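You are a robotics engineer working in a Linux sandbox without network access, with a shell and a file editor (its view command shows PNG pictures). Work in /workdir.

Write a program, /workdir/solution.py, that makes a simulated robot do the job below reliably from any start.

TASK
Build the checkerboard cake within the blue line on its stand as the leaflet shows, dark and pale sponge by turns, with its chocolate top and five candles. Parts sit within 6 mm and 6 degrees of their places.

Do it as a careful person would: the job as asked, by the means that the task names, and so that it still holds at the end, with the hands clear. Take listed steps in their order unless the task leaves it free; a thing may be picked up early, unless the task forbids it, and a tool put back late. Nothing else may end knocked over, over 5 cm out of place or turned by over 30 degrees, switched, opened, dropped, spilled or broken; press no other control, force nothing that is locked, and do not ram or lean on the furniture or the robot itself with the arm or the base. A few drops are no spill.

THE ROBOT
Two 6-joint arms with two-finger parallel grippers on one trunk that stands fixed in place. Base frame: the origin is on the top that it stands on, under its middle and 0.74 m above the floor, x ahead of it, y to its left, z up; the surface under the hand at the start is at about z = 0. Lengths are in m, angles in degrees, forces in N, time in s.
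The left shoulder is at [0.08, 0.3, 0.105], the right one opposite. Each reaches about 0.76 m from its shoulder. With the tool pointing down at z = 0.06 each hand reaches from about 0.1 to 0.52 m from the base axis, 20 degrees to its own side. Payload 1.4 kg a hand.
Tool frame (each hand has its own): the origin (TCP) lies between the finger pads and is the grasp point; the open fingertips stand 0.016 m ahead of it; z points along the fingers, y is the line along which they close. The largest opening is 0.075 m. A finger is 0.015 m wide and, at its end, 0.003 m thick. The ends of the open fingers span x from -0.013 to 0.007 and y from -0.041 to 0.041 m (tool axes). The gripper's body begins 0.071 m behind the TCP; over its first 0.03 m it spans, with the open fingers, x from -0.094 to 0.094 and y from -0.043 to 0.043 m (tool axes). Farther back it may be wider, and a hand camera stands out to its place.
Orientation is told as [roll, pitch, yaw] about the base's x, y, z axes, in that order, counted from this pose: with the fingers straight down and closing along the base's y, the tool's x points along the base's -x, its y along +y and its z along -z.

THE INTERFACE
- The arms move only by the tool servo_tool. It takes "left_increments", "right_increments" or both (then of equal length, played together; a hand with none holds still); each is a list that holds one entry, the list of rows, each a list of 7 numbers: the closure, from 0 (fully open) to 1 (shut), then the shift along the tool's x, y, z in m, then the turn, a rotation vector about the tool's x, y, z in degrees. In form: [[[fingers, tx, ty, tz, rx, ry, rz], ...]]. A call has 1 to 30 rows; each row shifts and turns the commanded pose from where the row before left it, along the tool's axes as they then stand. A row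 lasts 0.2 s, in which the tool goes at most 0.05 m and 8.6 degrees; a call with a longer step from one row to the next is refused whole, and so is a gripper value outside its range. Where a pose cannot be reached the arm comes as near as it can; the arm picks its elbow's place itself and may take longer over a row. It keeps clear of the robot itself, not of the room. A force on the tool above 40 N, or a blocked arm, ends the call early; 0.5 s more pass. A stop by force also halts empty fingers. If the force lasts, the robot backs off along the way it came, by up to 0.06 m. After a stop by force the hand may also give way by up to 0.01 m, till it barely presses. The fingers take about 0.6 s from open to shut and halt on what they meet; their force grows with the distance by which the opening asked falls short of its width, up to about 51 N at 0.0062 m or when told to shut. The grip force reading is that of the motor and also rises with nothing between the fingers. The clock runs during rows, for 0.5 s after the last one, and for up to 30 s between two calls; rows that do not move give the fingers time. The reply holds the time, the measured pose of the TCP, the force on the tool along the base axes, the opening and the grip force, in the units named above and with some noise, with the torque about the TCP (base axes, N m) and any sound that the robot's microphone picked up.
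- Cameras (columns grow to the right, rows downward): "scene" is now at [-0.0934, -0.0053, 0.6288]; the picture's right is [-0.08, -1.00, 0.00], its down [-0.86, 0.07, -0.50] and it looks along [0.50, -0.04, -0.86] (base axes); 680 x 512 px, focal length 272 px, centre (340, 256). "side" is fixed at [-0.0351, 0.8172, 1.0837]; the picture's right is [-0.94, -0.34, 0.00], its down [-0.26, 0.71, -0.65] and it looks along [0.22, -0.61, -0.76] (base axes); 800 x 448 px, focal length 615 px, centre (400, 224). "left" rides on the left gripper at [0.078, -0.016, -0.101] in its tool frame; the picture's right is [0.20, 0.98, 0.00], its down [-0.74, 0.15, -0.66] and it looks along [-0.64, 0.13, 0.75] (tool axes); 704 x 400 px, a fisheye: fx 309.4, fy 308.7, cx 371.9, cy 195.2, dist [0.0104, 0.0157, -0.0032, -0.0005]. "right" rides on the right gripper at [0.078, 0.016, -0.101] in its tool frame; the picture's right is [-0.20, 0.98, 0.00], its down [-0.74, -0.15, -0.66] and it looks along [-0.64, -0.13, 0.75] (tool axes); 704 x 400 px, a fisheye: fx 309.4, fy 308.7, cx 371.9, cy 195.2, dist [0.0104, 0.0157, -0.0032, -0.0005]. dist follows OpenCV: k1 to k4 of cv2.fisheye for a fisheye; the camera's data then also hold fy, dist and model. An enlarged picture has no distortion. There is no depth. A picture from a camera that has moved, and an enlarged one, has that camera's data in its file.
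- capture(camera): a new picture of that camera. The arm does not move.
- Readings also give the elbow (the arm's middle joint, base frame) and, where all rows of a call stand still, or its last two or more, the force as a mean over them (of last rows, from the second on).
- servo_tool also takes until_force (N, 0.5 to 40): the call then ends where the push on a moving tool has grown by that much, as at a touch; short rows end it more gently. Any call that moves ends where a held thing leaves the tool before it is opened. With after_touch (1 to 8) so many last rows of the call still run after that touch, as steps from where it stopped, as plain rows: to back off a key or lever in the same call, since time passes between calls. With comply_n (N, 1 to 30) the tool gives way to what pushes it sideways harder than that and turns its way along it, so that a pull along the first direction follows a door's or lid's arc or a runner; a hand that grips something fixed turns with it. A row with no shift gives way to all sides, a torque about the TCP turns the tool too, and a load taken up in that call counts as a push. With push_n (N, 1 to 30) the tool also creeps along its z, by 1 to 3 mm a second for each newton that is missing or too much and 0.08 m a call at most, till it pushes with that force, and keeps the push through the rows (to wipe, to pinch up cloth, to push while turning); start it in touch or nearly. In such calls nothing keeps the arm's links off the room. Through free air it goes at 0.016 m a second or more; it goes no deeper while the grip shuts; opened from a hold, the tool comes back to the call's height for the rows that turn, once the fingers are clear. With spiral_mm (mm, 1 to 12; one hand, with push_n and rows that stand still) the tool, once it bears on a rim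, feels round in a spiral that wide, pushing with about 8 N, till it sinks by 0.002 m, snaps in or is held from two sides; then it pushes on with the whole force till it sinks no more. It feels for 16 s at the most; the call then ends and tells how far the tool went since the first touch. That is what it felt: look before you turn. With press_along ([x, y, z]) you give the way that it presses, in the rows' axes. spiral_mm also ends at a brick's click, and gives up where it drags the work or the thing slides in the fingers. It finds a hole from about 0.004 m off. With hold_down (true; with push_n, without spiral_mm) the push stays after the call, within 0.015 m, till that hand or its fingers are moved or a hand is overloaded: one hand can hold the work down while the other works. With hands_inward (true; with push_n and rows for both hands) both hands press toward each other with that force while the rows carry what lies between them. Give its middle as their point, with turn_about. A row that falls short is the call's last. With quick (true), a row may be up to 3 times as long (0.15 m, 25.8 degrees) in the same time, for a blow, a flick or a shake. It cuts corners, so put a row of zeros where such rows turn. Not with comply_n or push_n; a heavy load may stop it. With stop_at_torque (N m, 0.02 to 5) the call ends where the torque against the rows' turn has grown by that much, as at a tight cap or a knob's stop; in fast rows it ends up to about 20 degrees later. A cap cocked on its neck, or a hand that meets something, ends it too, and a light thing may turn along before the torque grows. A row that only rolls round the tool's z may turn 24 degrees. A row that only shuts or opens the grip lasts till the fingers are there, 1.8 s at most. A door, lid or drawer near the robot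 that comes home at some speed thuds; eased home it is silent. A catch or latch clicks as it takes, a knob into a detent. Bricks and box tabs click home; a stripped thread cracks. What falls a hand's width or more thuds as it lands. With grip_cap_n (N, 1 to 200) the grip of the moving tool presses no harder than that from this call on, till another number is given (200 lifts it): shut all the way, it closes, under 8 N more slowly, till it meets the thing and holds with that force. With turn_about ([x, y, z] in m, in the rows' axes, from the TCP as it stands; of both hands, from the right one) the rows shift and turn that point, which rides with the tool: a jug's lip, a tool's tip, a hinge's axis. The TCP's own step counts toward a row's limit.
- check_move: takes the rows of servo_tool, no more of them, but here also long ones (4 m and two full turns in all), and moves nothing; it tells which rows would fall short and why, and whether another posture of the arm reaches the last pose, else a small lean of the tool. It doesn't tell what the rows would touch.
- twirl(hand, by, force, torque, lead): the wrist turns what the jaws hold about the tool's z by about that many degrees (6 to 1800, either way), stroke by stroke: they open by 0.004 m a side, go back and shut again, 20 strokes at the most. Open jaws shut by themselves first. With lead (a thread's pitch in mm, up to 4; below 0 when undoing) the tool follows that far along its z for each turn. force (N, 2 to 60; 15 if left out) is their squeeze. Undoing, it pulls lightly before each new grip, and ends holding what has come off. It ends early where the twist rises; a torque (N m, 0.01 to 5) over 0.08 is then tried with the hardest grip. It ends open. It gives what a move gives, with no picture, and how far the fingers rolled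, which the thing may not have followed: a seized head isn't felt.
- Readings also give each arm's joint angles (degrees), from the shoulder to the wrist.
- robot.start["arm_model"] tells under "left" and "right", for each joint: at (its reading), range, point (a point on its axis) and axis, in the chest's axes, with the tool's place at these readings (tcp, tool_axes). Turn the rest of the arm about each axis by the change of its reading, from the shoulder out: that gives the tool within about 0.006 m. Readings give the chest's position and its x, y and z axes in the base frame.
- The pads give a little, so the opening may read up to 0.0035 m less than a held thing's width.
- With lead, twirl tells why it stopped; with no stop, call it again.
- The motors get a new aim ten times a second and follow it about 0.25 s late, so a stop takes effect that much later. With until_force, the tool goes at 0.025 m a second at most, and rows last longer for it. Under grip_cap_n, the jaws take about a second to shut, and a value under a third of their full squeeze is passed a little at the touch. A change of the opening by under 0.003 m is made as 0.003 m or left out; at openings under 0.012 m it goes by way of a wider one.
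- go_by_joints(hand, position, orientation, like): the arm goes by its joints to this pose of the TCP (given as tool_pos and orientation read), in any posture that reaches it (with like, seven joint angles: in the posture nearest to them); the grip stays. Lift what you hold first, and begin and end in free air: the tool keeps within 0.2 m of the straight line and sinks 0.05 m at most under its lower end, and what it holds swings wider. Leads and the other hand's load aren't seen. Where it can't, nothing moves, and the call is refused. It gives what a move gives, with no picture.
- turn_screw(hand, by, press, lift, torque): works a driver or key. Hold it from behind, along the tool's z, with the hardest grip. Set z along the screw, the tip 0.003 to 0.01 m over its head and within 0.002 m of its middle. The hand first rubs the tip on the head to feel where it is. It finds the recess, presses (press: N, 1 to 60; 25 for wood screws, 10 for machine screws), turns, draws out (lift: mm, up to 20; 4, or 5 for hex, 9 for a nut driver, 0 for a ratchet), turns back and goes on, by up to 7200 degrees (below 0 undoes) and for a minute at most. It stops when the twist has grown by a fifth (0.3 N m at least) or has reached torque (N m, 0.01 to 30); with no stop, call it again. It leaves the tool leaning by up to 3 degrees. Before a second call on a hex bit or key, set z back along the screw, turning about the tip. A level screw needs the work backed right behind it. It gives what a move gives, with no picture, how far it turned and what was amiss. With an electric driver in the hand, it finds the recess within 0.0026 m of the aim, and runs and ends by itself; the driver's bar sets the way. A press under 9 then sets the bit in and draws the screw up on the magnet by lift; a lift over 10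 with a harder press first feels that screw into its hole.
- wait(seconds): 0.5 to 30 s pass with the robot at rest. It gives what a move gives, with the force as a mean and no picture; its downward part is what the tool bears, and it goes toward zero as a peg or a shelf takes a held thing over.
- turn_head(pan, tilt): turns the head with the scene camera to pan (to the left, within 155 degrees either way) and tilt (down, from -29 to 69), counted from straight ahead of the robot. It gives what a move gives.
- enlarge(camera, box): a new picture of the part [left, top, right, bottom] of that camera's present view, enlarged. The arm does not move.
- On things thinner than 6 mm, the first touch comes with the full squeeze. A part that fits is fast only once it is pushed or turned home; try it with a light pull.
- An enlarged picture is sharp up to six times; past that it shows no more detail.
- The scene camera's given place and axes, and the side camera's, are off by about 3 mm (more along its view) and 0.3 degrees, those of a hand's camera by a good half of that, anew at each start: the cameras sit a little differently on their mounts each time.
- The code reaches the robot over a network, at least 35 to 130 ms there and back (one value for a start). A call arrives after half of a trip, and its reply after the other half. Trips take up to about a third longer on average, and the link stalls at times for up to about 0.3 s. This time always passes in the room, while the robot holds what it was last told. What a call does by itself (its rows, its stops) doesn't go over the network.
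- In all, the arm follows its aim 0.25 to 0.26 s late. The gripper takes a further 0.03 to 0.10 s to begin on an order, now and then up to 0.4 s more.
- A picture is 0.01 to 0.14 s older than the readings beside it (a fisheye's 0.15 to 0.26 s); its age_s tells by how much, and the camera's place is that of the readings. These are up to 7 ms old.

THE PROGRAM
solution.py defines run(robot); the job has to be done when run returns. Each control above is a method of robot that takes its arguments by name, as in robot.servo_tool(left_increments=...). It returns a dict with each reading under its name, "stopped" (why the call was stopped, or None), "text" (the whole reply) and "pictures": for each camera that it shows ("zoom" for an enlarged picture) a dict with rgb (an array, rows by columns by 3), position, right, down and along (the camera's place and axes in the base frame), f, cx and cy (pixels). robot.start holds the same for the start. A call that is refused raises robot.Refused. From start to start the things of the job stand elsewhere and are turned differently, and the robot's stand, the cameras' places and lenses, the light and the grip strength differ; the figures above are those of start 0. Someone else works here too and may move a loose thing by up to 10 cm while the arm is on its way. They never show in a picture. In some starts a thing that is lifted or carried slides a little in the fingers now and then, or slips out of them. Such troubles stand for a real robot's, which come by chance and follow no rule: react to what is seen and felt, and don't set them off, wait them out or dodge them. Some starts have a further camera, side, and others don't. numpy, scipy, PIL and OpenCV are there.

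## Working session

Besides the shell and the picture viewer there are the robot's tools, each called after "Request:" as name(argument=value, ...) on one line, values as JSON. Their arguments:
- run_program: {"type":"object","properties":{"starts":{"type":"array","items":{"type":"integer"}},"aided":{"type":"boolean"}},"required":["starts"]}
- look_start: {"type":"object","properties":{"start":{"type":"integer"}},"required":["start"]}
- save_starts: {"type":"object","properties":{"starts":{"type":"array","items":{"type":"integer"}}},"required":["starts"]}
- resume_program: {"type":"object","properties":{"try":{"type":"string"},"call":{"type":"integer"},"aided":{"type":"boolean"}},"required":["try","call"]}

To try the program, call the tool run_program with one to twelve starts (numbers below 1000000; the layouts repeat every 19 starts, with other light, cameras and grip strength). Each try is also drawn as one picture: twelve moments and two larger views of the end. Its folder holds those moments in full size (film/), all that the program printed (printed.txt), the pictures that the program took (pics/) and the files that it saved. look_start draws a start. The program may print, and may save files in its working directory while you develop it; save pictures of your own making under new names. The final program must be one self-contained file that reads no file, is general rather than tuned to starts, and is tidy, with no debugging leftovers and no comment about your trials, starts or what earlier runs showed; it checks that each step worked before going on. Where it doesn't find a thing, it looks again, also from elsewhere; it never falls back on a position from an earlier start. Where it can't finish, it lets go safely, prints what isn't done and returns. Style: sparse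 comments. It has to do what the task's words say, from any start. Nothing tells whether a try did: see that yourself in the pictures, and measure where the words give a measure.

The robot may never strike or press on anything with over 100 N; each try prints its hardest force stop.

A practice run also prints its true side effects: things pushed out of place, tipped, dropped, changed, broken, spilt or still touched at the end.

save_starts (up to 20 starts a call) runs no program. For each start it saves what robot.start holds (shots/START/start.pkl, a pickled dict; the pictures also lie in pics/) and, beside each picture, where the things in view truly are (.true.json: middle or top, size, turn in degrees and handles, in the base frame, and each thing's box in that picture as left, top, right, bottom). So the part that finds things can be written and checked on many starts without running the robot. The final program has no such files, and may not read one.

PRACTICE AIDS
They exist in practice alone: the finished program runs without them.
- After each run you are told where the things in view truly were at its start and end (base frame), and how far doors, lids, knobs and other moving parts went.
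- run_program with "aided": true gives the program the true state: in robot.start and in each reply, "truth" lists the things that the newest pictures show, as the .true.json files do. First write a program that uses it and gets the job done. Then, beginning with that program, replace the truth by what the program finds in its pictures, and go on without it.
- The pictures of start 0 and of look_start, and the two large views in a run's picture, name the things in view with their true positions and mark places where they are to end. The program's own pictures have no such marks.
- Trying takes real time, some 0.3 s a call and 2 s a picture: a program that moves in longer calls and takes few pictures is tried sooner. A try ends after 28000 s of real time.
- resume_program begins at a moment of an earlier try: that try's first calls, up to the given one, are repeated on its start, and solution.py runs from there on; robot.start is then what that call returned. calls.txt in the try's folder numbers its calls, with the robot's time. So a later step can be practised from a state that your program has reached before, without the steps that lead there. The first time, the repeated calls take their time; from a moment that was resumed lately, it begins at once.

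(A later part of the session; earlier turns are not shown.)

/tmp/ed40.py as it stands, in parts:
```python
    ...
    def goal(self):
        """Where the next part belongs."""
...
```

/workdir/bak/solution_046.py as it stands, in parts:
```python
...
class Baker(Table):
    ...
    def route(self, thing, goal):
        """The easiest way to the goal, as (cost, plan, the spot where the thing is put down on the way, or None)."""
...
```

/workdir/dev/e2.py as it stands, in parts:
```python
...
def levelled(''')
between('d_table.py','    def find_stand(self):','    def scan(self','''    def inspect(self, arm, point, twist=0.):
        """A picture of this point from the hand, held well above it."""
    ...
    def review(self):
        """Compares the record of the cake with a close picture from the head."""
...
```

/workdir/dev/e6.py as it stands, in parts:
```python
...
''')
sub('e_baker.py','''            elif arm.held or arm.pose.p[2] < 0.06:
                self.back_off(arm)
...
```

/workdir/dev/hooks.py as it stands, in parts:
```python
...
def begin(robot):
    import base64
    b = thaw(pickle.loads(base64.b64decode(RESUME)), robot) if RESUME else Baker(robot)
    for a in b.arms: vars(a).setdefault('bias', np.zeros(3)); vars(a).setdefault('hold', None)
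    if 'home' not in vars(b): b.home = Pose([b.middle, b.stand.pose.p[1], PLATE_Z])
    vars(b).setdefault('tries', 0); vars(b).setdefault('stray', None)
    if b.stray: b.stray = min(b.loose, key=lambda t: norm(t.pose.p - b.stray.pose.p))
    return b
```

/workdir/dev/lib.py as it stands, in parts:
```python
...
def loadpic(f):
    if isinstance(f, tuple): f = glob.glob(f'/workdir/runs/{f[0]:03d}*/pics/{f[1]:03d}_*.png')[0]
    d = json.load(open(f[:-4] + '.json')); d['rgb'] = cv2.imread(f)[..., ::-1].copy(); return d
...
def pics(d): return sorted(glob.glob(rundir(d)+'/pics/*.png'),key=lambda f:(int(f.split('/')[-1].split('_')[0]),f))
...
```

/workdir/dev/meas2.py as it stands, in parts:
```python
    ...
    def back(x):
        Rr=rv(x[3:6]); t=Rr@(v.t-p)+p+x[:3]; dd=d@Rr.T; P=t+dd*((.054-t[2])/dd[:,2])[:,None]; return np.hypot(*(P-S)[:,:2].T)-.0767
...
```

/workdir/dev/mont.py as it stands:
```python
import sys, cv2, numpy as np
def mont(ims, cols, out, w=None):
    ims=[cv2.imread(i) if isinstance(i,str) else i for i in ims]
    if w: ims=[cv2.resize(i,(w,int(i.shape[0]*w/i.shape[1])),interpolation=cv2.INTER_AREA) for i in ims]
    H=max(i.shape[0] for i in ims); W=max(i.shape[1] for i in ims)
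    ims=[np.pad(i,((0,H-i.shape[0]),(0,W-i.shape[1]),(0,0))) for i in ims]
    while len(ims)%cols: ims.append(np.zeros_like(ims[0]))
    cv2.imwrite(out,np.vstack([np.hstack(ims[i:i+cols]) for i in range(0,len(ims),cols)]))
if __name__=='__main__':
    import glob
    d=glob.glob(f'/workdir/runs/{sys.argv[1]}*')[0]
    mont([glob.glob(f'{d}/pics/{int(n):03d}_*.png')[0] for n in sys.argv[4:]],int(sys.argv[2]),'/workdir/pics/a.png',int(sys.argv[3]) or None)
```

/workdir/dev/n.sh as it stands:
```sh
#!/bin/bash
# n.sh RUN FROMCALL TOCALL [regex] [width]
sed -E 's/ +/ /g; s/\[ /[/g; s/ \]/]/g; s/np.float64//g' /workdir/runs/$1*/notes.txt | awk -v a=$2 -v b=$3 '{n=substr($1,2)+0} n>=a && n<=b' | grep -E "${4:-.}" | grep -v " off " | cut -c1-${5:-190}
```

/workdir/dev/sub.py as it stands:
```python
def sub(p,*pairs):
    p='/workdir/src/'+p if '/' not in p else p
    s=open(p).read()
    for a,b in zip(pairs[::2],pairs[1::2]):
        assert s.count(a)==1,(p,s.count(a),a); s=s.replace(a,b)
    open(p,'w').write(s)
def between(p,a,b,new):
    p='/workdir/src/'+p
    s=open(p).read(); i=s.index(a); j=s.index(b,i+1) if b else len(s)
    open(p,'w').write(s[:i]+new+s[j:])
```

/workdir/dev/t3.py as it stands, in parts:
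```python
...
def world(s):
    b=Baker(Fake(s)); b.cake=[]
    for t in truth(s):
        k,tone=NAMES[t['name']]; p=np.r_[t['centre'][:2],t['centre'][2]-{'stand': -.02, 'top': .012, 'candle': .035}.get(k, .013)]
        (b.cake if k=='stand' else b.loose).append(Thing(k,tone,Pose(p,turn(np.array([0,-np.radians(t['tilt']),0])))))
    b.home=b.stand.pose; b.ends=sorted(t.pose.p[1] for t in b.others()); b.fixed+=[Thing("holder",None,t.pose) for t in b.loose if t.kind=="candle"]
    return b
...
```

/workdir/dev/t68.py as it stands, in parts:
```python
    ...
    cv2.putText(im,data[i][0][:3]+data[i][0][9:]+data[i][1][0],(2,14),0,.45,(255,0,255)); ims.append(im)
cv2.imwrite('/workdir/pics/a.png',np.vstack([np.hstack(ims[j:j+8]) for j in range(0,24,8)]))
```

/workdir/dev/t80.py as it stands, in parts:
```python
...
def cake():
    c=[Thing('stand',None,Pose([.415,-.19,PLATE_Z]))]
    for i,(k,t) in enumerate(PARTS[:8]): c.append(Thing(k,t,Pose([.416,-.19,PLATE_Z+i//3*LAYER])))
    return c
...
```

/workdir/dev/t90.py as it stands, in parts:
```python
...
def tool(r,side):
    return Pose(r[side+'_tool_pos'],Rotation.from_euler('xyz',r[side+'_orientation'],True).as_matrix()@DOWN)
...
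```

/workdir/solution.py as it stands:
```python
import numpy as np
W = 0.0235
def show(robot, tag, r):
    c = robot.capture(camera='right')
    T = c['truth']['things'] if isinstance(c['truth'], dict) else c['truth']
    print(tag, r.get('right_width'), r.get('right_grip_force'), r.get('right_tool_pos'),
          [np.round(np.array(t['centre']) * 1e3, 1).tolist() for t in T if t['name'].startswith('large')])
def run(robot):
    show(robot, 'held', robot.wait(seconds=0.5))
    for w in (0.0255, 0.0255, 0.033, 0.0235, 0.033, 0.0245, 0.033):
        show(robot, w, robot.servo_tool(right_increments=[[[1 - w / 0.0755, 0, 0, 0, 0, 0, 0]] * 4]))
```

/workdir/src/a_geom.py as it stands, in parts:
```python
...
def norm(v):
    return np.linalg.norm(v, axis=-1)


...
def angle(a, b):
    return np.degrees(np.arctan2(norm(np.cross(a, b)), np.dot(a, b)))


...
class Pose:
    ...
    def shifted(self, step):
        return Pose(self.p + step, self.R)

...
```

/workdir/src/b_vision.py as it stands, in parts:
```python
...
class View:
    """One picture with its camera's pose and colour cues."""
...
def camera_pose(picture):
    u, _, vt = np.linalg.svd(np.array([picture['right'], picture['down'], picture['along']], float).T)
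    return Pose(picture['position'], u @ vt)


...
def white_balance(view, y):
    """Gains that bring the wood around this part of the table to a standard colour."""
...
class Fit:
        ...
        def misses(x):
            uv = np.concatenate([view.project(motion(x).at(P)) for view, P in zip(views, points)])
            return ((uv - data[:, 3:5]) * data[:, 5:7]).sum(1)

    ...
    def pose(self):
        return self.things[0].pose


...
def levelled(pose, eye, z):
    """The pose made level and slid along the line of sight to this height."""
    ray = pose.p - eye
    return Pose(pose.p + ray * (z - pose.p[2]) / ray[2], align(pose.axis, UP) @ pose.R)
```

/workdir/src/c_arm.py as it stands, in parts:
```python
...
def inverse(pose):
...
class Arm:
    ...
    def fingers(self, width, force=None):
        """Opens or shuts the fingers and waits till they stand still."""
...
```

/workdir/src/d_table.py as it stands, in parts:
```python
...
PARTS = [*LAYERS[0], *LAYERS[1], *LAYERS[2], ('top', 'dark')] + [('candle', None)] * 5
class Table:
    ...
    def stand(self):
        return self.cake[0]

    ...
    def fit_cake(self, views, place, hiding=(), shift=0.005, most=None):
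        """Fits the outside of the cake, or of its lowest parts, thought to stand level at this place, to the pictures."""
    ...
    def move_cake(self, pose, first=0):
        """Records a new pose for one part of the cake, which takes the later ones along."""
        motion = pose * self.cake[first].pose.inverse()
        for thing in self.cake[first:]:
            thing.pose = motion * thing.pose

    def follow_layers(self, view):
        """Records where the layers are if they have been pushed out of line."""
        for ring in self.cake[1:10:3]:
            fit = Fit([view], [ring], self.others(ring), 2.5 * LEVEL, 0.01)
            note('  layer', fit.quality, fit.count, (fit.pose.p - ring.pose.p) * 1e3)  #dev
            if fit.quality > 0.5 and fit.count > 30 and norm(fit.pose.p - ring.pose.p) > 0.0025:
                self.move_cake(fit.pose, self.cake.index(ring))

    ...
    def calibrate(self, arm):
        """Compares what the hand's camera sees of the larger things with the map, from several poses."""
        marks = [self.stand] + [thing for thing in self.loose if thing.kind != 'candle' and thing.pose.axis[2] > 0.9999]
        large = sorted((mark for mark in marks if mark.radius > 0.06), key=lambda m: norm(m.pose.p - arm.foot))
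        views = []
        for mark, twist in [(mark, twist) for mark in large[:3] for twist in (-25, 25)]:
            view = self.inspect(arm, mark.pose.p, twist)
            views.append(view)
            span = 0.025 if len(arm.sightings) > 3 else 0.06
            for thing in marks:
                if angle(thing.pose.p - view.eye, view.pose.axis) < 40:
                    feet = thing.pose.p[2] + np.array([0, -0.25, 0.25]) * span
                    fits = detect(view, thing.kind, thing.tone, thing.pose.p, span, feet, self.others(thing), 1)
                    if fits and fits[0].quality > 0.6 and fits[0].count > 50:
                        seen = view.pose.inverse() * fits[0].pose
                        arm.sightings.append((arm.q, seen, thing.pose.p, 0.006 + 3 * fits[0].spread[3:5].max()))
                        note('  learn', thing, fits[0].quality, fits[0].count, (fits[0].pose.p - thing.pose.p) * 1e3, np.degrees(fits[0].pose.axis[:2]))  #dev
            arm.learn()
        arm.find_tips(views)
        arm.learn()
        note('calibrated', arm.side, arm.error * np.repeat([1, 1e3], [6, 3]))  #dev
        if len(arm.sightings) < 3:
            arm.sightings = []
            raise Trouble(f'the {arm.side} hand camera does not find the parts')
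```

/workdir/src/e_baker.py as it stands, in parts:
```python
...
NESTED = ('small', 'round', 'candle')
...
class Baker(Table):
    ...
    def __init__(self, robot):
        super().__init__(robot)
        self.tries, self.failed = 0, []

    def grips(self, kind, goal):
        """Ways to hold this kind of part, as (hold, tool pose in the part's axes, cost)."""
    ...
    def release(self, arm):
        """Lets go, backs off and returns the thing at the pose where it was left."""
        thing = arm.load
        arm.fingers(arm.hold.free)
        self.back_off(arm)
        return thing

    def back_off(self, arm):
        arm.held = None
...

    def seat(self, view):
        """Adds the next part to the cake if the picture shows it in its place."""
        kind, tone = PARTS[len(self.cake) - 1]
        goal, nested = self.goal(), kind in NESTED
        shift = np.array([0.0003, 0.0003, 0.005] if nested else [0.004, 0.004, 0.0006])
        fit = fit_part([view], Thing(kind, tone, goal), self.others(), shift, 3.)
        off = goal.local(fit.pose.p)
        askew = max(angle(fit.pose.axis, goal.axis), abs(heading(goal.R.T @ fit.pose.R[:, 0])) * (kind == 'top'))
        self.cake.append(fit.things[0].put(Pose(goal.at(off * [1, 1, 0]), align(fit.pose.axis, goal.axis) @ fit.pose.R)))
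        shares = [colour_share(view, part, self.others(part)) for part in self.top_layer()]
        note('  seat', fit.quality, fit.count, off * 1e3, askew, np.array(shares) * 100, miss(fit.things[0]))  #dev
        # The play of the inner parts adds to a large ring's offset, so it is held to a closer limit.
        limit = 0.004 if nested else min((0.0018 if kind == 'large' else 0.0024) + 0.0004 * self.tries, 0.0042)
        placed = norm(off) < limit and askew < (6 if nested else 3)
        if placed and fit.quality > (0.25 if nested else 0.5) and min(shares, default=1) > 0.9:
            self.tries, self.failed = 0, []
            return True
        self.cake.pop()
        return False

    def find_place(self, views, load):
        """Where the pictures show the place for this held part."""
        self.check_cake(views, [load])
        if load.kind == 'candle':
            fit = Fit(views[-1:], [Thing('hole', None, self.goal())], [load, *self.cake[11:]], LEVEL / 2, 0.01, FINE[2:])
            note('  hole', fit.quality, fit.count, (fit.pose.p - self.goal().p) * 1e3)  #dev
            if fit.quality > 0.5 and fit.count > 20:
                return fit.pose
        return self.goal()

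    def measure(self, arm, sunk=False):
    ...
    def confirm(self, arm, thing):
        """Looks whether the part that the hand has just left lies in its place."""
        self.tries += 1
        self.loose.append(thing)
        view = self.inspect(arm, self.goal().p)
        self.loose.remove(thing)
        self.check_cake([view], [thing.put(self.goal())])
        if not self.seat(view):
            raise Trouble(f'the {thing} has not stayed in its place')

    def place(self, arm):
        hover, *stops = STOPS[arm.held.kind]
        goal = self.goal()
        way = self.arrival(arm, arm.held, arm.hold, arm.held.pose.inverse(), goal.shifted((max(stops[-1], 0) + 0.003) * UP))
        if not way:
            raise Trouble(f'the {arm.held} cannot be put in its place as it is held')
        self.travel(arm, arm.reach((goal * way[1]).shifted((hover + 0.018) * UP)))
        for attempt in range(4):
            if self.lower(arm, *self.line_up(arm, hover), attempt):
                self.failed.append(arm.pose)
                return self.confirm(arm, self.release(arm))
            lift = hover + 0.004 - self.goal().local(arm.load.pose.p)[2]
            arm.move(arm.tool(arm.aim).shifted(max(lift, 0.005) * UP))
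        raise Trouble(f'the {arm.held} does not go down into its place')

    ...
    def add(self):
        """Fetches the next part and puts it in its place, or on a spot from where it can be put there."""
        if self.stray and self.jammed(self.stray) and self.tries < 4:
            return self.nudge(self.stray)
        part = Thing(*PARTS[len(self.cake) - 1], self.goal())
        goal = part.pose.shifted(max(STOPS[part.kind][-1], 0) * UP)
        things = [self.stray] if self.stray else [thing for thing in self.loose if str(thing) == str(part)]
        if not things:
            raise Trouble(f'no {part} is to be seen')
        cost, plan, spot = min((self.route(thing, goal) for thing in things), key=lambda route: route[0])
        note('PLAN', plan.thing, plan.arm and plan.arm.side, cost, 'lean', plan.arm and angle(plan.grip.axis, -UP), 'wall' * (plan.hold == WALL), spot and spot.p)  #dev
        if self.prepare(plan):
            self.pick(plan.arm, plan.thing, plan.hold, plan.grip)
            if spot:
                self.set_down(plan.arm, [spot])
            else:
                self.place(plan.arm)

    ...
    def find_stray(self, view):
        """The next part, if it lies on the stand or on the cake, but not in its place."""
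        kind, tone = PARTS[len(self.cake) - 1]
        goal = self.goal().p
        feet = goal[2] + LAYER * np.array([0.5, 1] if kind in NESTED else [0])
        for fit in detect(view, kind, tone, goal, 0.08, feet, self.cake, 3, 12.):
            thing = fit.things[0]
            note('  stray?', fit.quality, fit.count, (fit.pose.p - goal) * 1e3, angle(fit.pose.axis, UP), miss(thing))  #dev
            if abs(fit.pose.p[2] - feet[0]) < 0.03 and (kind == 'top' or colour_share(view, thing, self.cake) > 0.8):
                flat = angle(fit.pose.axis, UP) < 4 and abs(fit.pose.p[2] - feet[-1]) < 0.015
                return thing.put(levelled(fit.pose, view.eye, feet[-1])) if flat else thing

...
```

Request:
resume_program(try="045_start121", call=302, aided=true)

```text
start 121: the program ran to its end; ended at 578 s after 16 calls; force stops 0; side effects: none; picture: runs/048_start121/film.png
truly, at the start (base frame, m): cake stand middle [0.417, -0.12, 0.034], turned -90.0 degrees; chocolate sponge round middle [0.312, -0.28, 0.027], turned -90.0 degrees; small vanilla sponge ring middle [0.19, -0.498, 0.023], turned 175.0 degrees; large chocolate sponge ring middle [0.454, 0.24, 0.027], turned -90.0 degrees; vanilla sponge round middle [0.39, -0.287, 0.027], turned 170.0 degrees; small chocolate sponge ring middle [0.19, -0.362, 0.022], turned 140.0 degrees; large vanilla sponge ring middle [0.29, 0.24, 0.027], turned -90.0 degrees; chocolate sponge round middle [0.477, -0.306, 0.027], turned 2.0 degrees; small vanilla sponge ring middle [0.292, 0.08, 0.027], turned -90.0 degrees; large chocolate sponge ring middle [0.452, 0.075, 0.027], turned -90.0 degrees; chocolate cake top middle [0.442, -0.45, 0.026], turned -90.0 degrees; birthday candle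 middle [0.244, -0.04, 0.054], turned -90.0 degrees; birthday candle middle [0.244, -0.085, 0.054], turned -90.0 degrees; birthday candle middle [0.244, -0.13, 0.054], turned -90.0 degrees; birthday candle middle [0.244, -0.175, 0.054], turned -90.0 degrees; birthday candle middle [0.244, -0.22, 0.054], turned -90.0 degrees
truly, at the end (base frame, m): cake stand middle [0.417, -0.12, 0.034], turned -90.0 degrees; small vanilla sponge ring middle [0.19, -0.498, 0.023], turned 175.0 degrees; large chocolate sponge ring middle [0.417, -0.122, 0.119], turned -150.0 degrees; vanilla sponge round middle [0.417, -0.12, 0.093], turned -155.0 degrees; small chocolate sponge ring middle [0.416, -0.119, 0.093], turned -134.0 degrees; large vanilla sponge ring middle [0.416, -0.12, 0.093], turned -125.0 degrees; chocolate sponge round middle [0.477, -0.306, 0.027], turned 2.0 degrees; large chocolate sponge ring middle [0.417, -0.12, 0.067], turned -102.0 degrees; chocolate cake top middle [0.442, -0.45, 0.026], turned -90.0 degrees; birthday candle middle [0.244, -0.04, 0.054], turned -90.0 degrees; birthday candle middle [0.244, -0.085, 0.054], turned -90.0 degrees; birthday candle middle [0.244, -0.13, 0.054], turned -90.0 degrees; birthday candle middle [0.244, -0.175, 0.054], turned -90.0 degrees; birthday candle middle [0.244, -0.22, 0.054], turned -90.0 degrees; birch pastry board middle [0.372, -0.12, 0.017], turned -90.0 degrees; cake leaflet middle [0.639, -0.12, 0.133], turned -90.0 degrees
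held 0.0192 6.0 [0.4275, -0.181, 0.1227] [[420.0, -135.0, 120.0], [416.0, -120.0, 93.0], [417.0, -120.0, 67.0]]
0.0255 0.0254 0.4 [0.4276, -0.1813, 0.1227] [[418.0, -124.0, 119.0], [416.0, -120.0, 93.0], [417.0, -120.0, 67.0]]
0.0255 0.0254 0.2 [0.4276, -0.1813, 0.1227] [[418.0, -124.0, 119.0], [416.0, -120.0, 93.0], [417.0, -120.0, 67.0]]
0.033 0.0333 0.1 [0.4279, -0.1807, 0.1228] [[418.0, -124.0, 119.0], [416.0, -120.0, 93.0], [417.0, -120.0, 67.0]]
0.0235 0.0237 0.2 [0.4277, -0.1799, 0.1251] [[417.0, -123.0, 119.0], [416.0, -120.0, 93.0], [417.0, -120.0, 67.0]]
0.033 0.0328 0.1 [0.428, -0.1801, 0.1244] [[417.0, -122.0, 119.0], [416.0, -120.0, 93.0], [417.0, -120.0, 67.0]]
0.0245 0.0257 0.1 [0.428, -0.1803, 0.1247] [[417.0, -122.0, 119.0], [416.0, -120.0, 93.0], [417.0, -120.0, 67.0]]
0.033 0.0328 0.0 [0.4275, -0.18, 0.125] [[417.0, -122.0, 119.0], [416.0, -120.0, 93.0], [417.0, -120.0, 67.0]]
```

```bash
cd /workdir; sed -i 's/for w in (0.0255.*/for w in (0.028, 0.0235, 0.033, 0.0235, 0.033):/' solution.py
```

```text
(no output)
```

Request:
resume_program(try="045_start121", call=302, aided=true)

```text
start 121: the program ran to its end; ended at 575 s after 12 calls; force stops 0; side effects: none; picture: runs/049_start121/film.png
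truly, at the start (base frame, m): cake stand middle [0.417, -0.12, 0.034], turned -90.0 degrees; chocolate sponge round middle [0.312, -0.28, 0.027], turned -90.0 degrees; small vanilla sponge ring middle [0.19, -0.498, 0.023], turned 175.0 degrees; large chocolate sponge ring middle [0.454, 0.24, 0.027], turned -90.0 degrees; vanilla sponge round middle [0.39, -0.287, 0.027], turned 170.0 degrees; small chocolate sponge ring middle [0.19, -0.362, 0.022], turned 140.0 degrees; large vanilla sponge ring middle [0.29, 0.24, 0.027], turned -90.0 degrees; chocolate sponge round middle [0.477, -0.306, 0.027], turned 2.0 degrees; small vanilla sponge ring middle [0.292, 0.08, 0.027], turned -90.0 degrees; large chocolate sponge ring middle [0.452, 0.075, 0.027], turned -90.0 degrees; chocolate cake top middle [0.442, -0.45, 0.026], turned -90.0 degrees; birthday candle middle [0.244, -0.04, 0.054], turned -90.0 degrees; birthday candle middle [0.244, -0.085, 0.054], turned -90.0 degrees; birthday candle middle [0.244, -0.13, 0.054], turned -90.0 degrees; birthday candle middle [0.244, -0.175, 0.054], turned -90.0 degrees; birthday candle middle [0.244, -0.22, 0.054], turned -90.0 degrees
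truly, at the end (base frame, m): cake stand middle [0.417, -0.12, 0.034], turned -90.0 degrees; small vanilla sponge ring middle [0.19, -0.498, 0.023], turned 175.0 degrees; large chocolate sponge ring middle [0.418, -0.125, 0.119], turned -151.0 degrees; vanilla sponge round middle [0.417, -0.12, 0.093], turned -155.0 degrees; small chocolate sponge ring middle [0.416, -0.119, 0.093], turned -134.0 degrees; large vanilla sponge ring middle [0.416, -0.12, 0.093], turned -125.0 degrees; chocolate sponge round middle [0.477, -0.306, 0.027], turned 2.0 degrees; large chocolate sponge ring middle [0.417, -0.12, 0.067], turned -102.0 degrees; chocolate cake top middle [0.442, -0.45, 0.026], turned -90.0 degrees; birthday candle middle [0.244, -0.04, 0.054], turned -90.0 degrees; birthday candle middle [0.244, -0.085, 0.054], turned -90.0 degrees; birthday candle middle [0.244, -0.13, 0.054], turned -90.0 degrees; birthday candle middle [0.244, -0.175, 0.054], turned -90.0 degrees; birthday candle middle [0.244, -0.22, 0.054], turned -90.0 degrees; birch pastry board middle [0.372, -0.12, 0.017], turned -90.0 degrees; cake leaflet middle [0.639, -0.12, 0.133], turned -90.0 degrees
held 0.0192 6.0 [0.4275, -0.181, 0.1227] [[420.0, -135.0, 120.0], [416.0, -120.0, 93.0], [417.0, -120.0, 67.0]]
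0.028 0.0283 0.3 [0.4275, -0.1812, 0.1227] [[418.0, -125.0, 119.0], [416.0, -120.0, 93.0], [417.0, -120.0, 67.0]]
0.0235 0.0243 0.3 [0.4276, -0.1814, 0.1228] [[418.0, -123.0, 119.0], [416.0, -120.0, 93.0], [417.0, -120.0, 67.0]]
0.033 0.0322 0.1 [0.4275, -0.1811, 0.123] [[418.0, -123.0, 119.0], [416.0, -120.0, 93.0], [417.0, -120.0, 67.0]]
0.0235 0.0229 2.4 [0.4282, -0.1809, 0.124] [[418.0, -124.0, 119.0], [416.0, -120.0, 93.0], [417.0, -120.0, 67.0]]
0.033 0.0328 0.1 [0.4283, -0.1807, 0.1244] [[418.0, -125.0, 119.0], [416.0, -120.0, 93.0], [417.0, -120.0, 67.0]]
```

```bash
cd /workdir/dev; sed -n 380,442p ../runs/046_start140/calls.txt | awk '{printf "%s:%s ", $1, $4}'; echo; ls ../runs/046_start140/pics | grep png | tail -32 | tr '\n' ' '; cat t3.py
```

```text
380:servo_tool 381:capture 382:servo_tool 383:servo_tool 384:servo_tool 385:capture 386:servo_tool 387:turn_head 388:enlarge 389:turn_head 390:enlarge 391:turn_head 392:enlarge 393:turn_head 394:enlarge 395:turn_head 396:enlarge 397:servo_tool 398:turn_head 399:enlarge 400:servo_tool 401:turn_head 402:enlarge 403:turn_head 404:enlarge 405:turn_head 406:enlarge 407:turn_head 408:enlarge 409:turn_head 410:enlarge 411:servo_tool 412:turn_head 413:enlarge 414:servo_tool 415:turn_head 416:enlarge 417:turn_head 418:enlarge 419:turn_head 420:enlarge 421:turn_head 422:enlarge 423:turn_head 424:enlarge 425:servo_tool 426:turn_head 427:enlarge 428:servo_tool 429:turn_head 430:enlarge 431:turn_head 432:enlarge 433:turn_head 434:enlarge 435:turn_head 436:enlarge 437:turn_head 438:enlarge 439:servo_tool 440:turn_head 441:enlarge 442:servo_tool 
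410_right.png 414_right.png 416_right.png 421_right.png 423_zoom.png 427_right.png 429_right.png 433_right.png 436_zoom.png 438_zoom.png 440_zoom.png 442_zoom.png 444_zoom.png 447_zoom.png 451_zoom.png 453_zoom.png 455_zoom.png 457_zoom.png 459_zoom.png 462_zoom.png 466_zoom.png 468_zoom.png 470_zoom.png 472_zoom.png 474_zoom.png 477_zoom.png 480_zoom.png 482_zoom.png 484_zoom.png 486_zoom.png 488_zoom.png 492_zoom.png from lib import *
import time
def world(s):
    b=Baker(Fake(s)); b.cake=[]
    for t in truth(s):
        k,tone=NAMES[t['name']]; p=np.r_[t['centre'][:2],t['centre'][2]-{'stand': -.02, 'top': .012, 'candle': .035}.get(k, .013)]
        (b.cake if k=='stand' else b.loose).append(Thing(k,tone,Pose(p,turn(np.array([0,-np.radians(t['tilt']),0])))))
    b.home=b.stand.pose; b.ends=sorted(t.pose.p[1] for t in b.others()); b.fixed+=[Thing("holder",None,t.pose) for t in b.loose if t.kind=="candle"]
    return b
if __name__=='__main__':
  for s in map(int,sys.argv[1:]):
    b=world(s); out=[]; t0=time.time()
    while len(b.cake)<16 and len(out)<20:
        kind,tone=PARTS[len(b.cake)-1]
        g=b.goal(); goal=g.shifted(max(STOPS[kind][-1],0)*UP)
        cost,plan,spot=min((b.route(t,goal) for t in b.loose if (t.kind,t.tone)==(kind,tone)),key=lambda r:r[0]); thing=plan.thing
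        if plan.arm: plan.arm.sightings=[1]; out.append('%s%s%.1f/%.0f%s'%(kind[0],plan.arm.side[0].upper(),cost,angle(plan.grip.axis,-UP),' RELAY'*bool(spot)+'w'*(plan.hold==WALL)))
        else: out.append(kind+' NONE')
        if spot: thing.pose=spot; continue
        b.loose.remove(thing); b.cake.append(thing.put(g))
        if kind=='top': b.holes=np.argsort(-norm(g.at(HOLES)-b.arms[0].foot))
    print(s,' '.join(out),'%.0fs'%(time.time()-t0),flush=True)
```

```bash
cd /workdir/dev; cat > t91.py <<'EOF'
from t3 import *
import builtins
def note(*a): print(*[round(float(x),2) if isinstance(x,(float,np.floating)) else x for x in a])
import lib; lib.note=note
b=world(7)
for k in range(6):
    kind,tone=PARTS[k]; t=next(t for t in b.loose if (t.kind,t.tone)==(kind,tone) and t.pose.p[1]<0.2 or (kind,tone)==('large','pale')==(t.kind,t.tone)); b.loose.remove(t); b.cake.append(t.put(b.goal()))
P=lambda n: loadpic(f'/workdir/runs/046_start140/pics/{n}_zoom.png')
b.gain=white_balance(View(P(436)),-0.12)
for n in (436,438,453,468):
    view=View(P(n),b.gain)
    b.close_up=lambda: view
    if n==436:
        fit=b.fit_cake([view],b.stand.pose.p,(),0.015); print(fit.quality,fit.count,fit.pose.p); b.move_cake(levelled(fit.pose,view.eye,PLATE_Z)); b.follow_layers(view); continue
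    b.review(); s=b.stray
    print(n,len(b.cake),s and (s.pose.p*1e3, angle(s.pose.axis,UP)), b.goal().p*1e3)
    if s:
        b.loose=[s]; r=b.route(s,b.goal()); print('route',r[0])
mont([f'/workdir/runs/046_start140/pics/{n}.png' for n in ('429_right','433_right','438_zoom','453_zoom')],2,'/workdir/pics/a.png',700)
EOF
python3 t91.py
```

```text
0.6652163117799128 171.6258084392175 [ 0.43 -0.12  0.05]
  layer 0.68 38.0 [-0.52 -0.7  -0.  ]
  layer 0.37 55.69 [-1.32  0.22 -0.  ]
  cake 0.55 147.69 [ 1.98 -0.59 -1.81] [-0.86  0.13] [0.46 0.13 0.73] 
  seat 0.38 54.05 [ 0.64 -6.7  -0.24] 1.19 [100.] 
  stray? 0.86 69.33 [ 18.49 -11.98 -18.14] 1.5 
  review pale large ring 0.27
  review dark small ring 1.0
  review pale round 1.0
438 7 (array([ 442.91, -131.04,   87.86]), np.float64(1.4979188983924)) [ 424.42 -119.06  106.  ]
route inf
  cake 0.53 141.61 [ 1.45 -0.33 -1.69] [-0.86  0.1 ] [0.46 0.13 0.73] 
  seat 0.37 52.92 [ 0.63 -6.64 -0.23] 0.9 [100.] 
  stray? 0.86 67.73 [ 18.01 -11.89 -17.72] 1.49 
  review pale large ring 0.27
  review dark small ring 1.0
  review pale round 1.0
453 7 (array([ 442.45, -130.98,   88.28]), np.float64(1.4892017880162438)) [ 424.44 -119.09  106.  ]
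route inf
  cake 0.53 141.52 [ 1.46 -0.29 -1.69] [-0.88  0.11] [0.46 0.13 0.72] 
  seat 0.36 52.09 [ 0.57 -6.6  -0.25] 0.94 [100.] 
  stray? 0.86 67.26 [ 17.98 -11.88 -17.71] 1.49 
  review pale large ring 0.27
  review dark small ring 1.0
  review pale round 1.0
468 7 (array([ 442.45, -130.96,   88.29]), np.float64(1.4870800887515452)) [ 424.47 -119.09  106.  ]
route inf
```

View /workdir/pics/a.png

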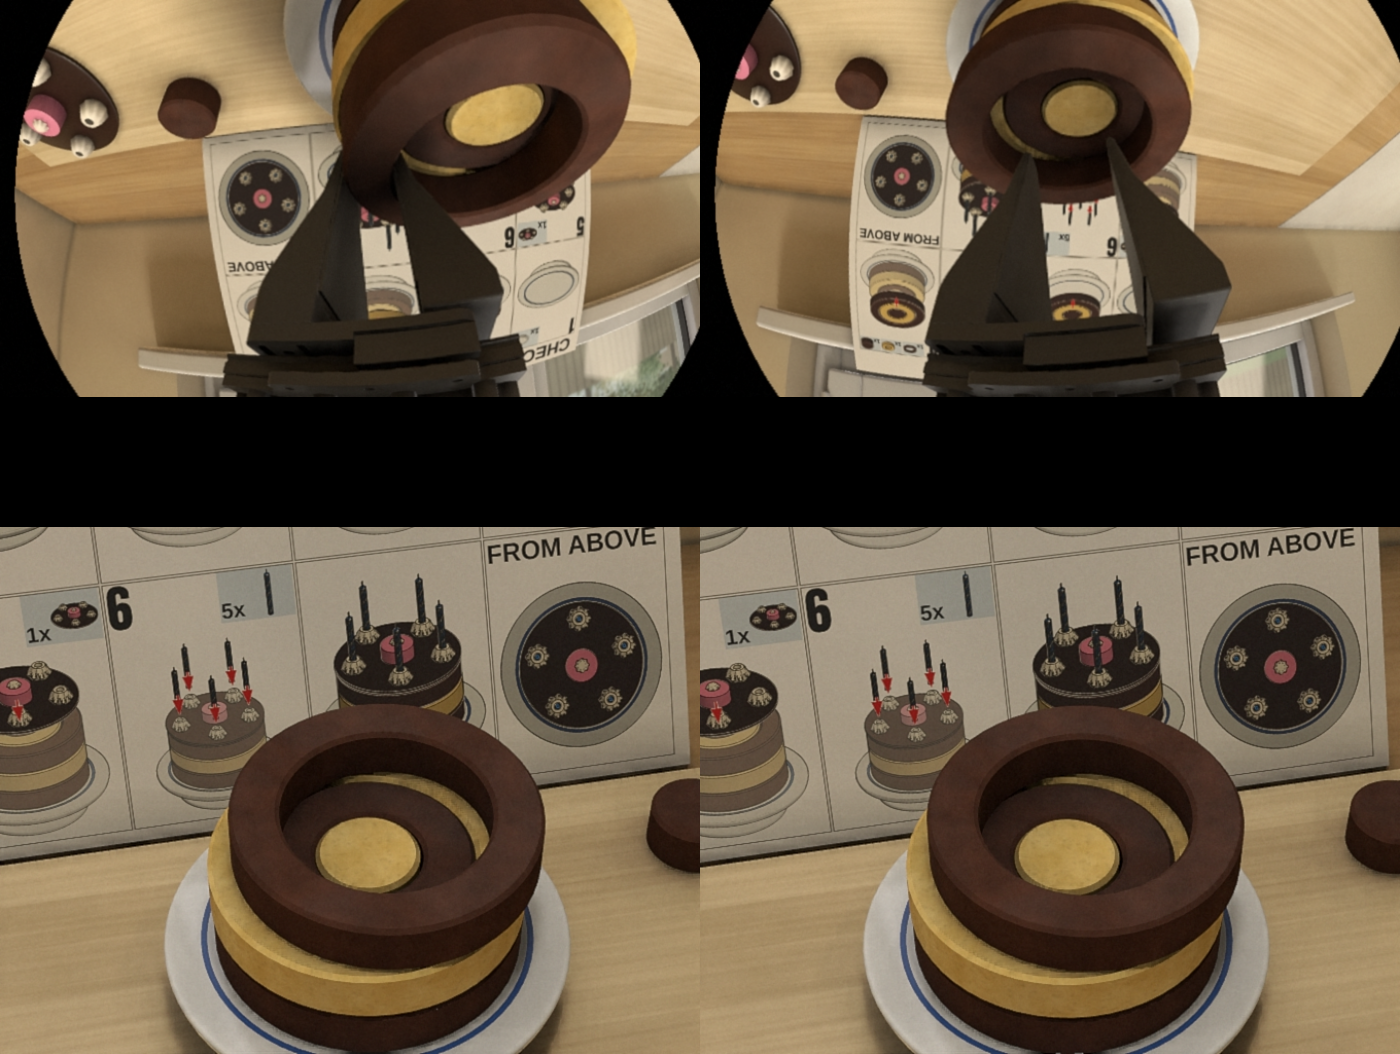

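```bash
cd /workdir/dev; ls ../runs/046_start141/pics | grep left.png | head -16 | tr '\n' ' '; python3 - <<'EOF'
from lib import *
fs=[f for f in pics('046_start141') if f.endswith('left.png')][2:8]
mont(fs,3,'/workdir/pics/a.png',560)
EOF
cd ..; for r in 045_start122 045_start103 045_start121; do dev/n.sh $r 200 290 "learn|calibrated" 170; echo; done; grep -h -c "learn" runs/045*/notes.txt | tr '\n' ' '
```

```text
000_left.png 004_left.png 240_left.png 242_left.png 244_left.png 246_left.png 248_left.png 250_left.png 269_left.png 271_left.png 273_left.png 276_left.png 278_left.png 280_left.png 298_left.png 300_left.png c210 p84 learn dark large ring 0.98 149.0 [-7.4 8.2 -7.6] [4. -1.2]
c212 p85 learn dark large ring 0.99 170.0 [3.6 3.3 0.6] [1.2 -0.4]
c214 p86 learn stand 0.68 54.16 [1.8 3.3 -0.8] [1.3 -0.8]
c216 p87 learn stand 0.73 55.54 [2.7 3.7 -0.4] [0.6 -1.1]
c218 p88 learn stand 0.72 57.26 [-0.1 -0.1 -0.1] [0.8 -1.2]
c220 p89 calibrated left [-0.6 -0.7 -0.5 -1.5 -0.7 -2.5 -5.7 0.6 0.]

c238 p98 learn dark large ring 0.97 143.0 [-9. 16.6 -7.7] [4.1 -1.7]
c240 p99 learn dark large ring 0.99 170.0 [2.9 3.9 0.1] [1.3 0.2]
c242 p100 learn stand 0.86 70.75 [-1.3 2.8 -0.7] [1.5 -0.8]
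c244 p101 learn stand 0.91 71.32 [2.4 4.2 -0.2] [1. -0.5]
c246 p102 learn stand 0.93 71.49 [-0.5 1. 0.1] [0.8 -0.7]
c246 p102 learn dark top 0.61 88.0 [-2.3 0.5 -3.] [-0.4 -0.6]
c248 p103 calibrated left [-0.5 -0.7 -0.5 -2.3 -1.2 -1.9 -7.4 -2.9 -0.4]

c247 p96 learn dark large ring 0.99 177.0 [10.2 7.5 6.1] [-3.8 -1.]
c249 p97 learn dark large ring 0.99 168.0 [-2.4 -0.2 0.1] [-1.4 -0.2]
c251 p98 learn stand 0.88 66.31 [-0.2 -10.2 5.] [-1.1 1.2]
c251 p98 learn dark top 0.62 144.44 [2.7 -22.4 10.6] [-0.8 1.5]
c253 p99 learn stand 0.86 64.0 [-1.5 -2.5 0.4] [0.5 -0.]
c253 p99 learn dark round 0.9 73.52 [-0. -4.7 0.8] [0.3 -0.4]
c255 p100 learn stand 0.89 67.41 [0.6 -0.8 0.9] [0.6 0.2]
c255 p100 learn dark top 0.63 92.41 [1. -8.3 2.1] [0.3 0.4]
c257 p101 learn stand 0.82 64.61 [-0.9 1.5 0.3] [1.1 0.]
c257 p101 learn dark round 1.0 106.0 [3.9 -3.2 -1.8] [0.3 0.2]
c257 p101 calibrated left [-0.2 0.9 -1.1 4.3 -1.9 1.9 13.1 5.3 -0.2]

17 14 21 21 22 12 21 25 14 12 24 16 
```

View /workdir/pics/a.png

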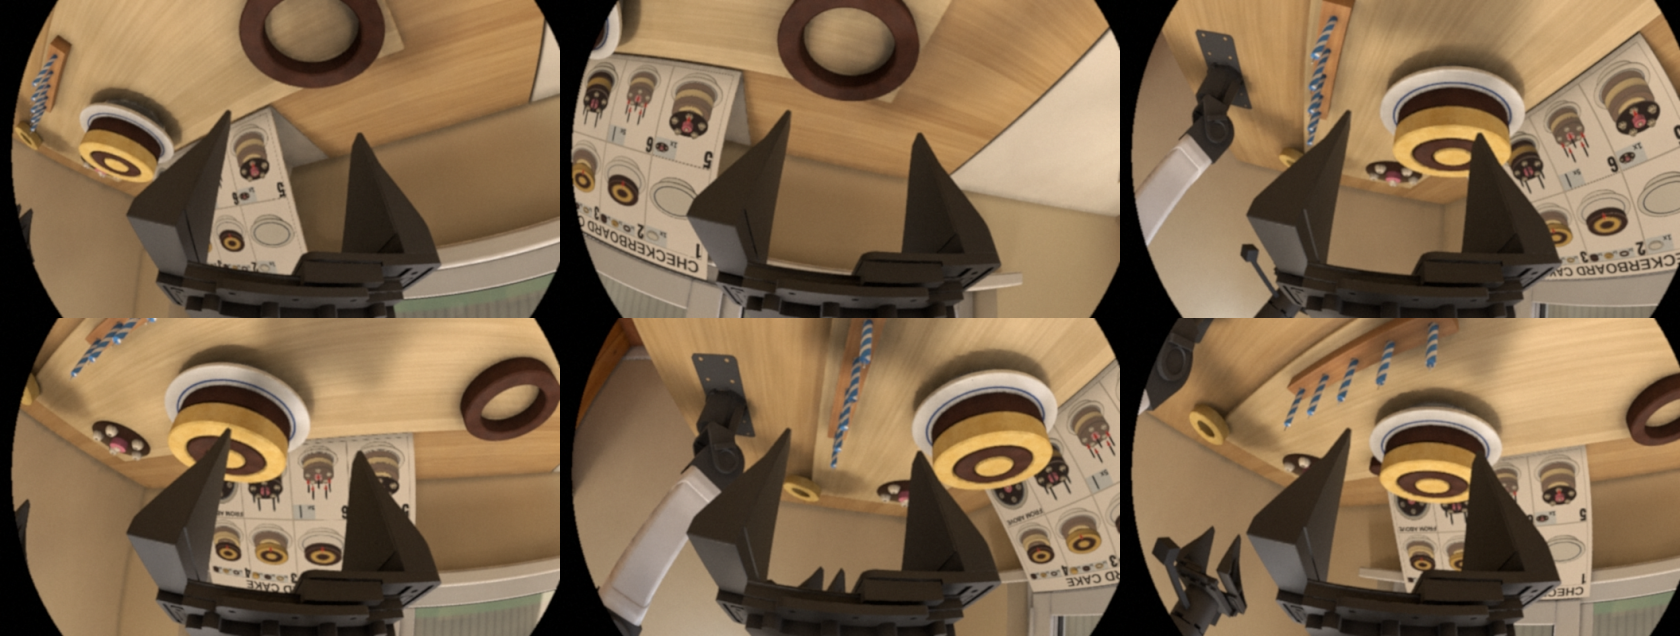

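```bash
cd /workdir/dev; cat > /tmp/ed203.py <<'EOF'
from sub import *
sub('d_table.py',
"""        large = sorted((mark for mark in marks if mark.radius > 0.06), key=lambda m: norm(m.pose.p - arm.foot))
        views = []
        for mark, twist in [(mark, twist) for mark in large[:3] for twist in (-25, 25)]:
            view = self.inspect(arm, mark.pose.p, twist)
""",
"""        large = sorted((mark for mark in marks if mark.radius > 0.06), key=lambda m: norm(m.pose.p - arm.foot))[:3]
        marks += self.cake[1:11:3][-1:]
        views, spare = [], [(large[0], twist) for twist in (0, -40, 40)]
        for mark, twist in [(mark, twist) for mark in large for twist in (-25, 25)] + spare:
            if (mark, twist) in spare and len(arm.sightings) > 4:
                break
            view = self.inspect(arm, mark.pose.p, twist)
""")
sub('e_baker.py',
"""                self.failed.append(arm.pose)
                return self.confirm""","""                return self.confirm""",
"""        self.tries, self.failed = 0, []

    def grips""","""        # For the part in hand: the grips that have failed, and how far from the aim it has ended each time.
        self.failed, self.misses = [], []

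    def grips""",
"""        thing = arm.load
        arm.fingers(arm.hold.free)
""","""        thing = arm.load
        if thing.kind in ('large', 'top'):
            # Jaws that are barely open keep it in line while it springs back.
            arm.fingers(arm.hold.width + 0.0015)
        arm.fingers(arm.hold.free)
""",
"""    def seat(self, view):
        \"\"\"Adds the next part to the cake if the picture shows it in its place.\"\"\"
""","""    def drift(self):
        \"\"\"How far the next part is expected to spring aside when it is let go: what its last two tries agree on.\"\"\"
        return np.median(([0 * UP] * 2 + self.misses)[-2:] + [0 * UP], 0)

    def seat(self, view, fresh=False):
        \"\"\"Adds the next part to the cake if the picture shows it in its place.\"\"\"
""",
"""        # The play of the inner parts adds to a large ring's offset, so it is held to a closer limit.
        limit = 0.004 if nested else min((0.0018 if kind == 'large' else 0.0024) + 0.0004 * self.tries, 0.0042)
""","""        if fresh:
            self.misses.append(((fit.pose.p - goal.p) * [1, 1, 0] + self.drift()) * (fit.quality > 0.5 and not nested))
        # The play of the inner parts adds to a large ring's offset, so it is held to a closer limit.
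        limit = 0.004 if nested else min((0.0018 if kind == 'large' else 0.0024) + 0.0004 * len(self.misses), 0.0042)
""",
"""            self.tries, self.failed = 0, []
""","""            self.failed, self.misses = [], []
""",
"""                return fit.pose
        return self.goal()
""","""                return fit.pose
        return self.goal().shifted(-self.drift())
""",
"""        self.tries += 1
""","",
"""        if not self.seat(view):
            raise""","""        if not self.seat(view, True):
            raise""",
"self.tries < 4","len(self.misses) < 4",
"""                flat = angle(fit.pose.axis, UP) < 4 and abs(fit.pose.p[2] - feet[-1]) < 0.015
""","""                flat = angle(fit.pose.axis, UP) < 4 and (kind not in NESTED or abs(fit.pose.p[2] - feet[-1]) < 0.015)
""")
EOF
PYTHONPATH=/workdir/dev:$PYTHONPATH python3 /tmp/ed203.py; sed -i "s/vars(b).setdefault('tries', 0);/vars(b).setdefault('misses', []);/" hooks.py; grep -n "tries" ../src/*.py; python3 t91.py | grep -E "^4|route"
cat > t92.py <<'EOF'
from t3 import *
import lib
lib.note=lambda *a: print(*[round(float(x),2) if isinstance(x,(float,np.floating)) else x for x in a])
b=world(8)
for k in range(6):
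    kind,tone=PARTS[k]; t=next(t for t in b.loose if (t.kind,t.tone)==(kind,tone) and (t.pose.p[1]<0.1 or tone=='pale')); b.loose.remove(t); b.cake.append(t.put(b.goal()))
arm=b.arms[1]
fs=[f for f in pics('046_start141') if f.endswith('left.png')]
v=View(loadpic(fs[1])); arm.gain=white_balance(v,0.3)
it=iter(fs[2:8]+fs[8:10]+fs[2:3])
def inspect(arm,p,twist):
    pic=loadpic(next(it)); tool=camera_pose(pic)*arm.mount.inverse(); arm.q=inverse(tool.shifted(-arm.foot)); arm.width=0.075
    print('view',twist); return arm.view(pic,arm.pose*arm.lens,0.002)
b.inspect=inspect
b.calibrate(arm)
EOF
python3 t92.py
```

```text
../src/e_baker.py:276:        """How far the next part is expected to spring aside when it is let go: what its last two tries agree on."""
438 7 (array([ 426.01, -127.3 ,  106.  ]), np.float64(3.8099501908919394e-17)) [ 424.42 -119.06  106.  ]
route 1.1038770665840631
453 7 (array([ 425.95, -127.33,  106.  ]), np.float64(3.4562531566185017e-16)) [ 424.44 -119.09  106.  ]
route 1.1038967378497306
468 7 (array([ 425.96, -127.31,  106.  ]), np.float64(2.014068903796012e-16)) [ 424.47 -119.09  106.  ]
route 1.1039068864777886
view -25
  learn dark large ring 0.98 142.0 [-8.15  7.35 -7.97] [ 3.91 -1.47]
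view 25
  learn dark large ring 0.99 170.0 [4.67 4.92 0.26] [ 1.28 -0.44]
view -25
  learn pale large ring 0.92 105.96 [-0.71  3.72  0.06] [ 1.14 -1.35]
view 25
  learn pale large ring 0.92 102.76 [ 4.5   3.34 -0.89] [ 0.24 -1.56]
view -25
  learn pale large ring 0.96 119.19 [-1.84  1.09  1.69] [ 0.55 -1.22]
view 25
  learn pale large ring 0.96 102.0 [3.19 3.62 1.06] [ 0.53 -1.39]
  tips [ 3.18 -0.6   0.04] [np.float64(0.19), np.float64(0.19)]
calibrated left [-0.   -0.32 -0.67 -2.16 -1.48 -2.95 -7.59 -0.03  0.29]
```

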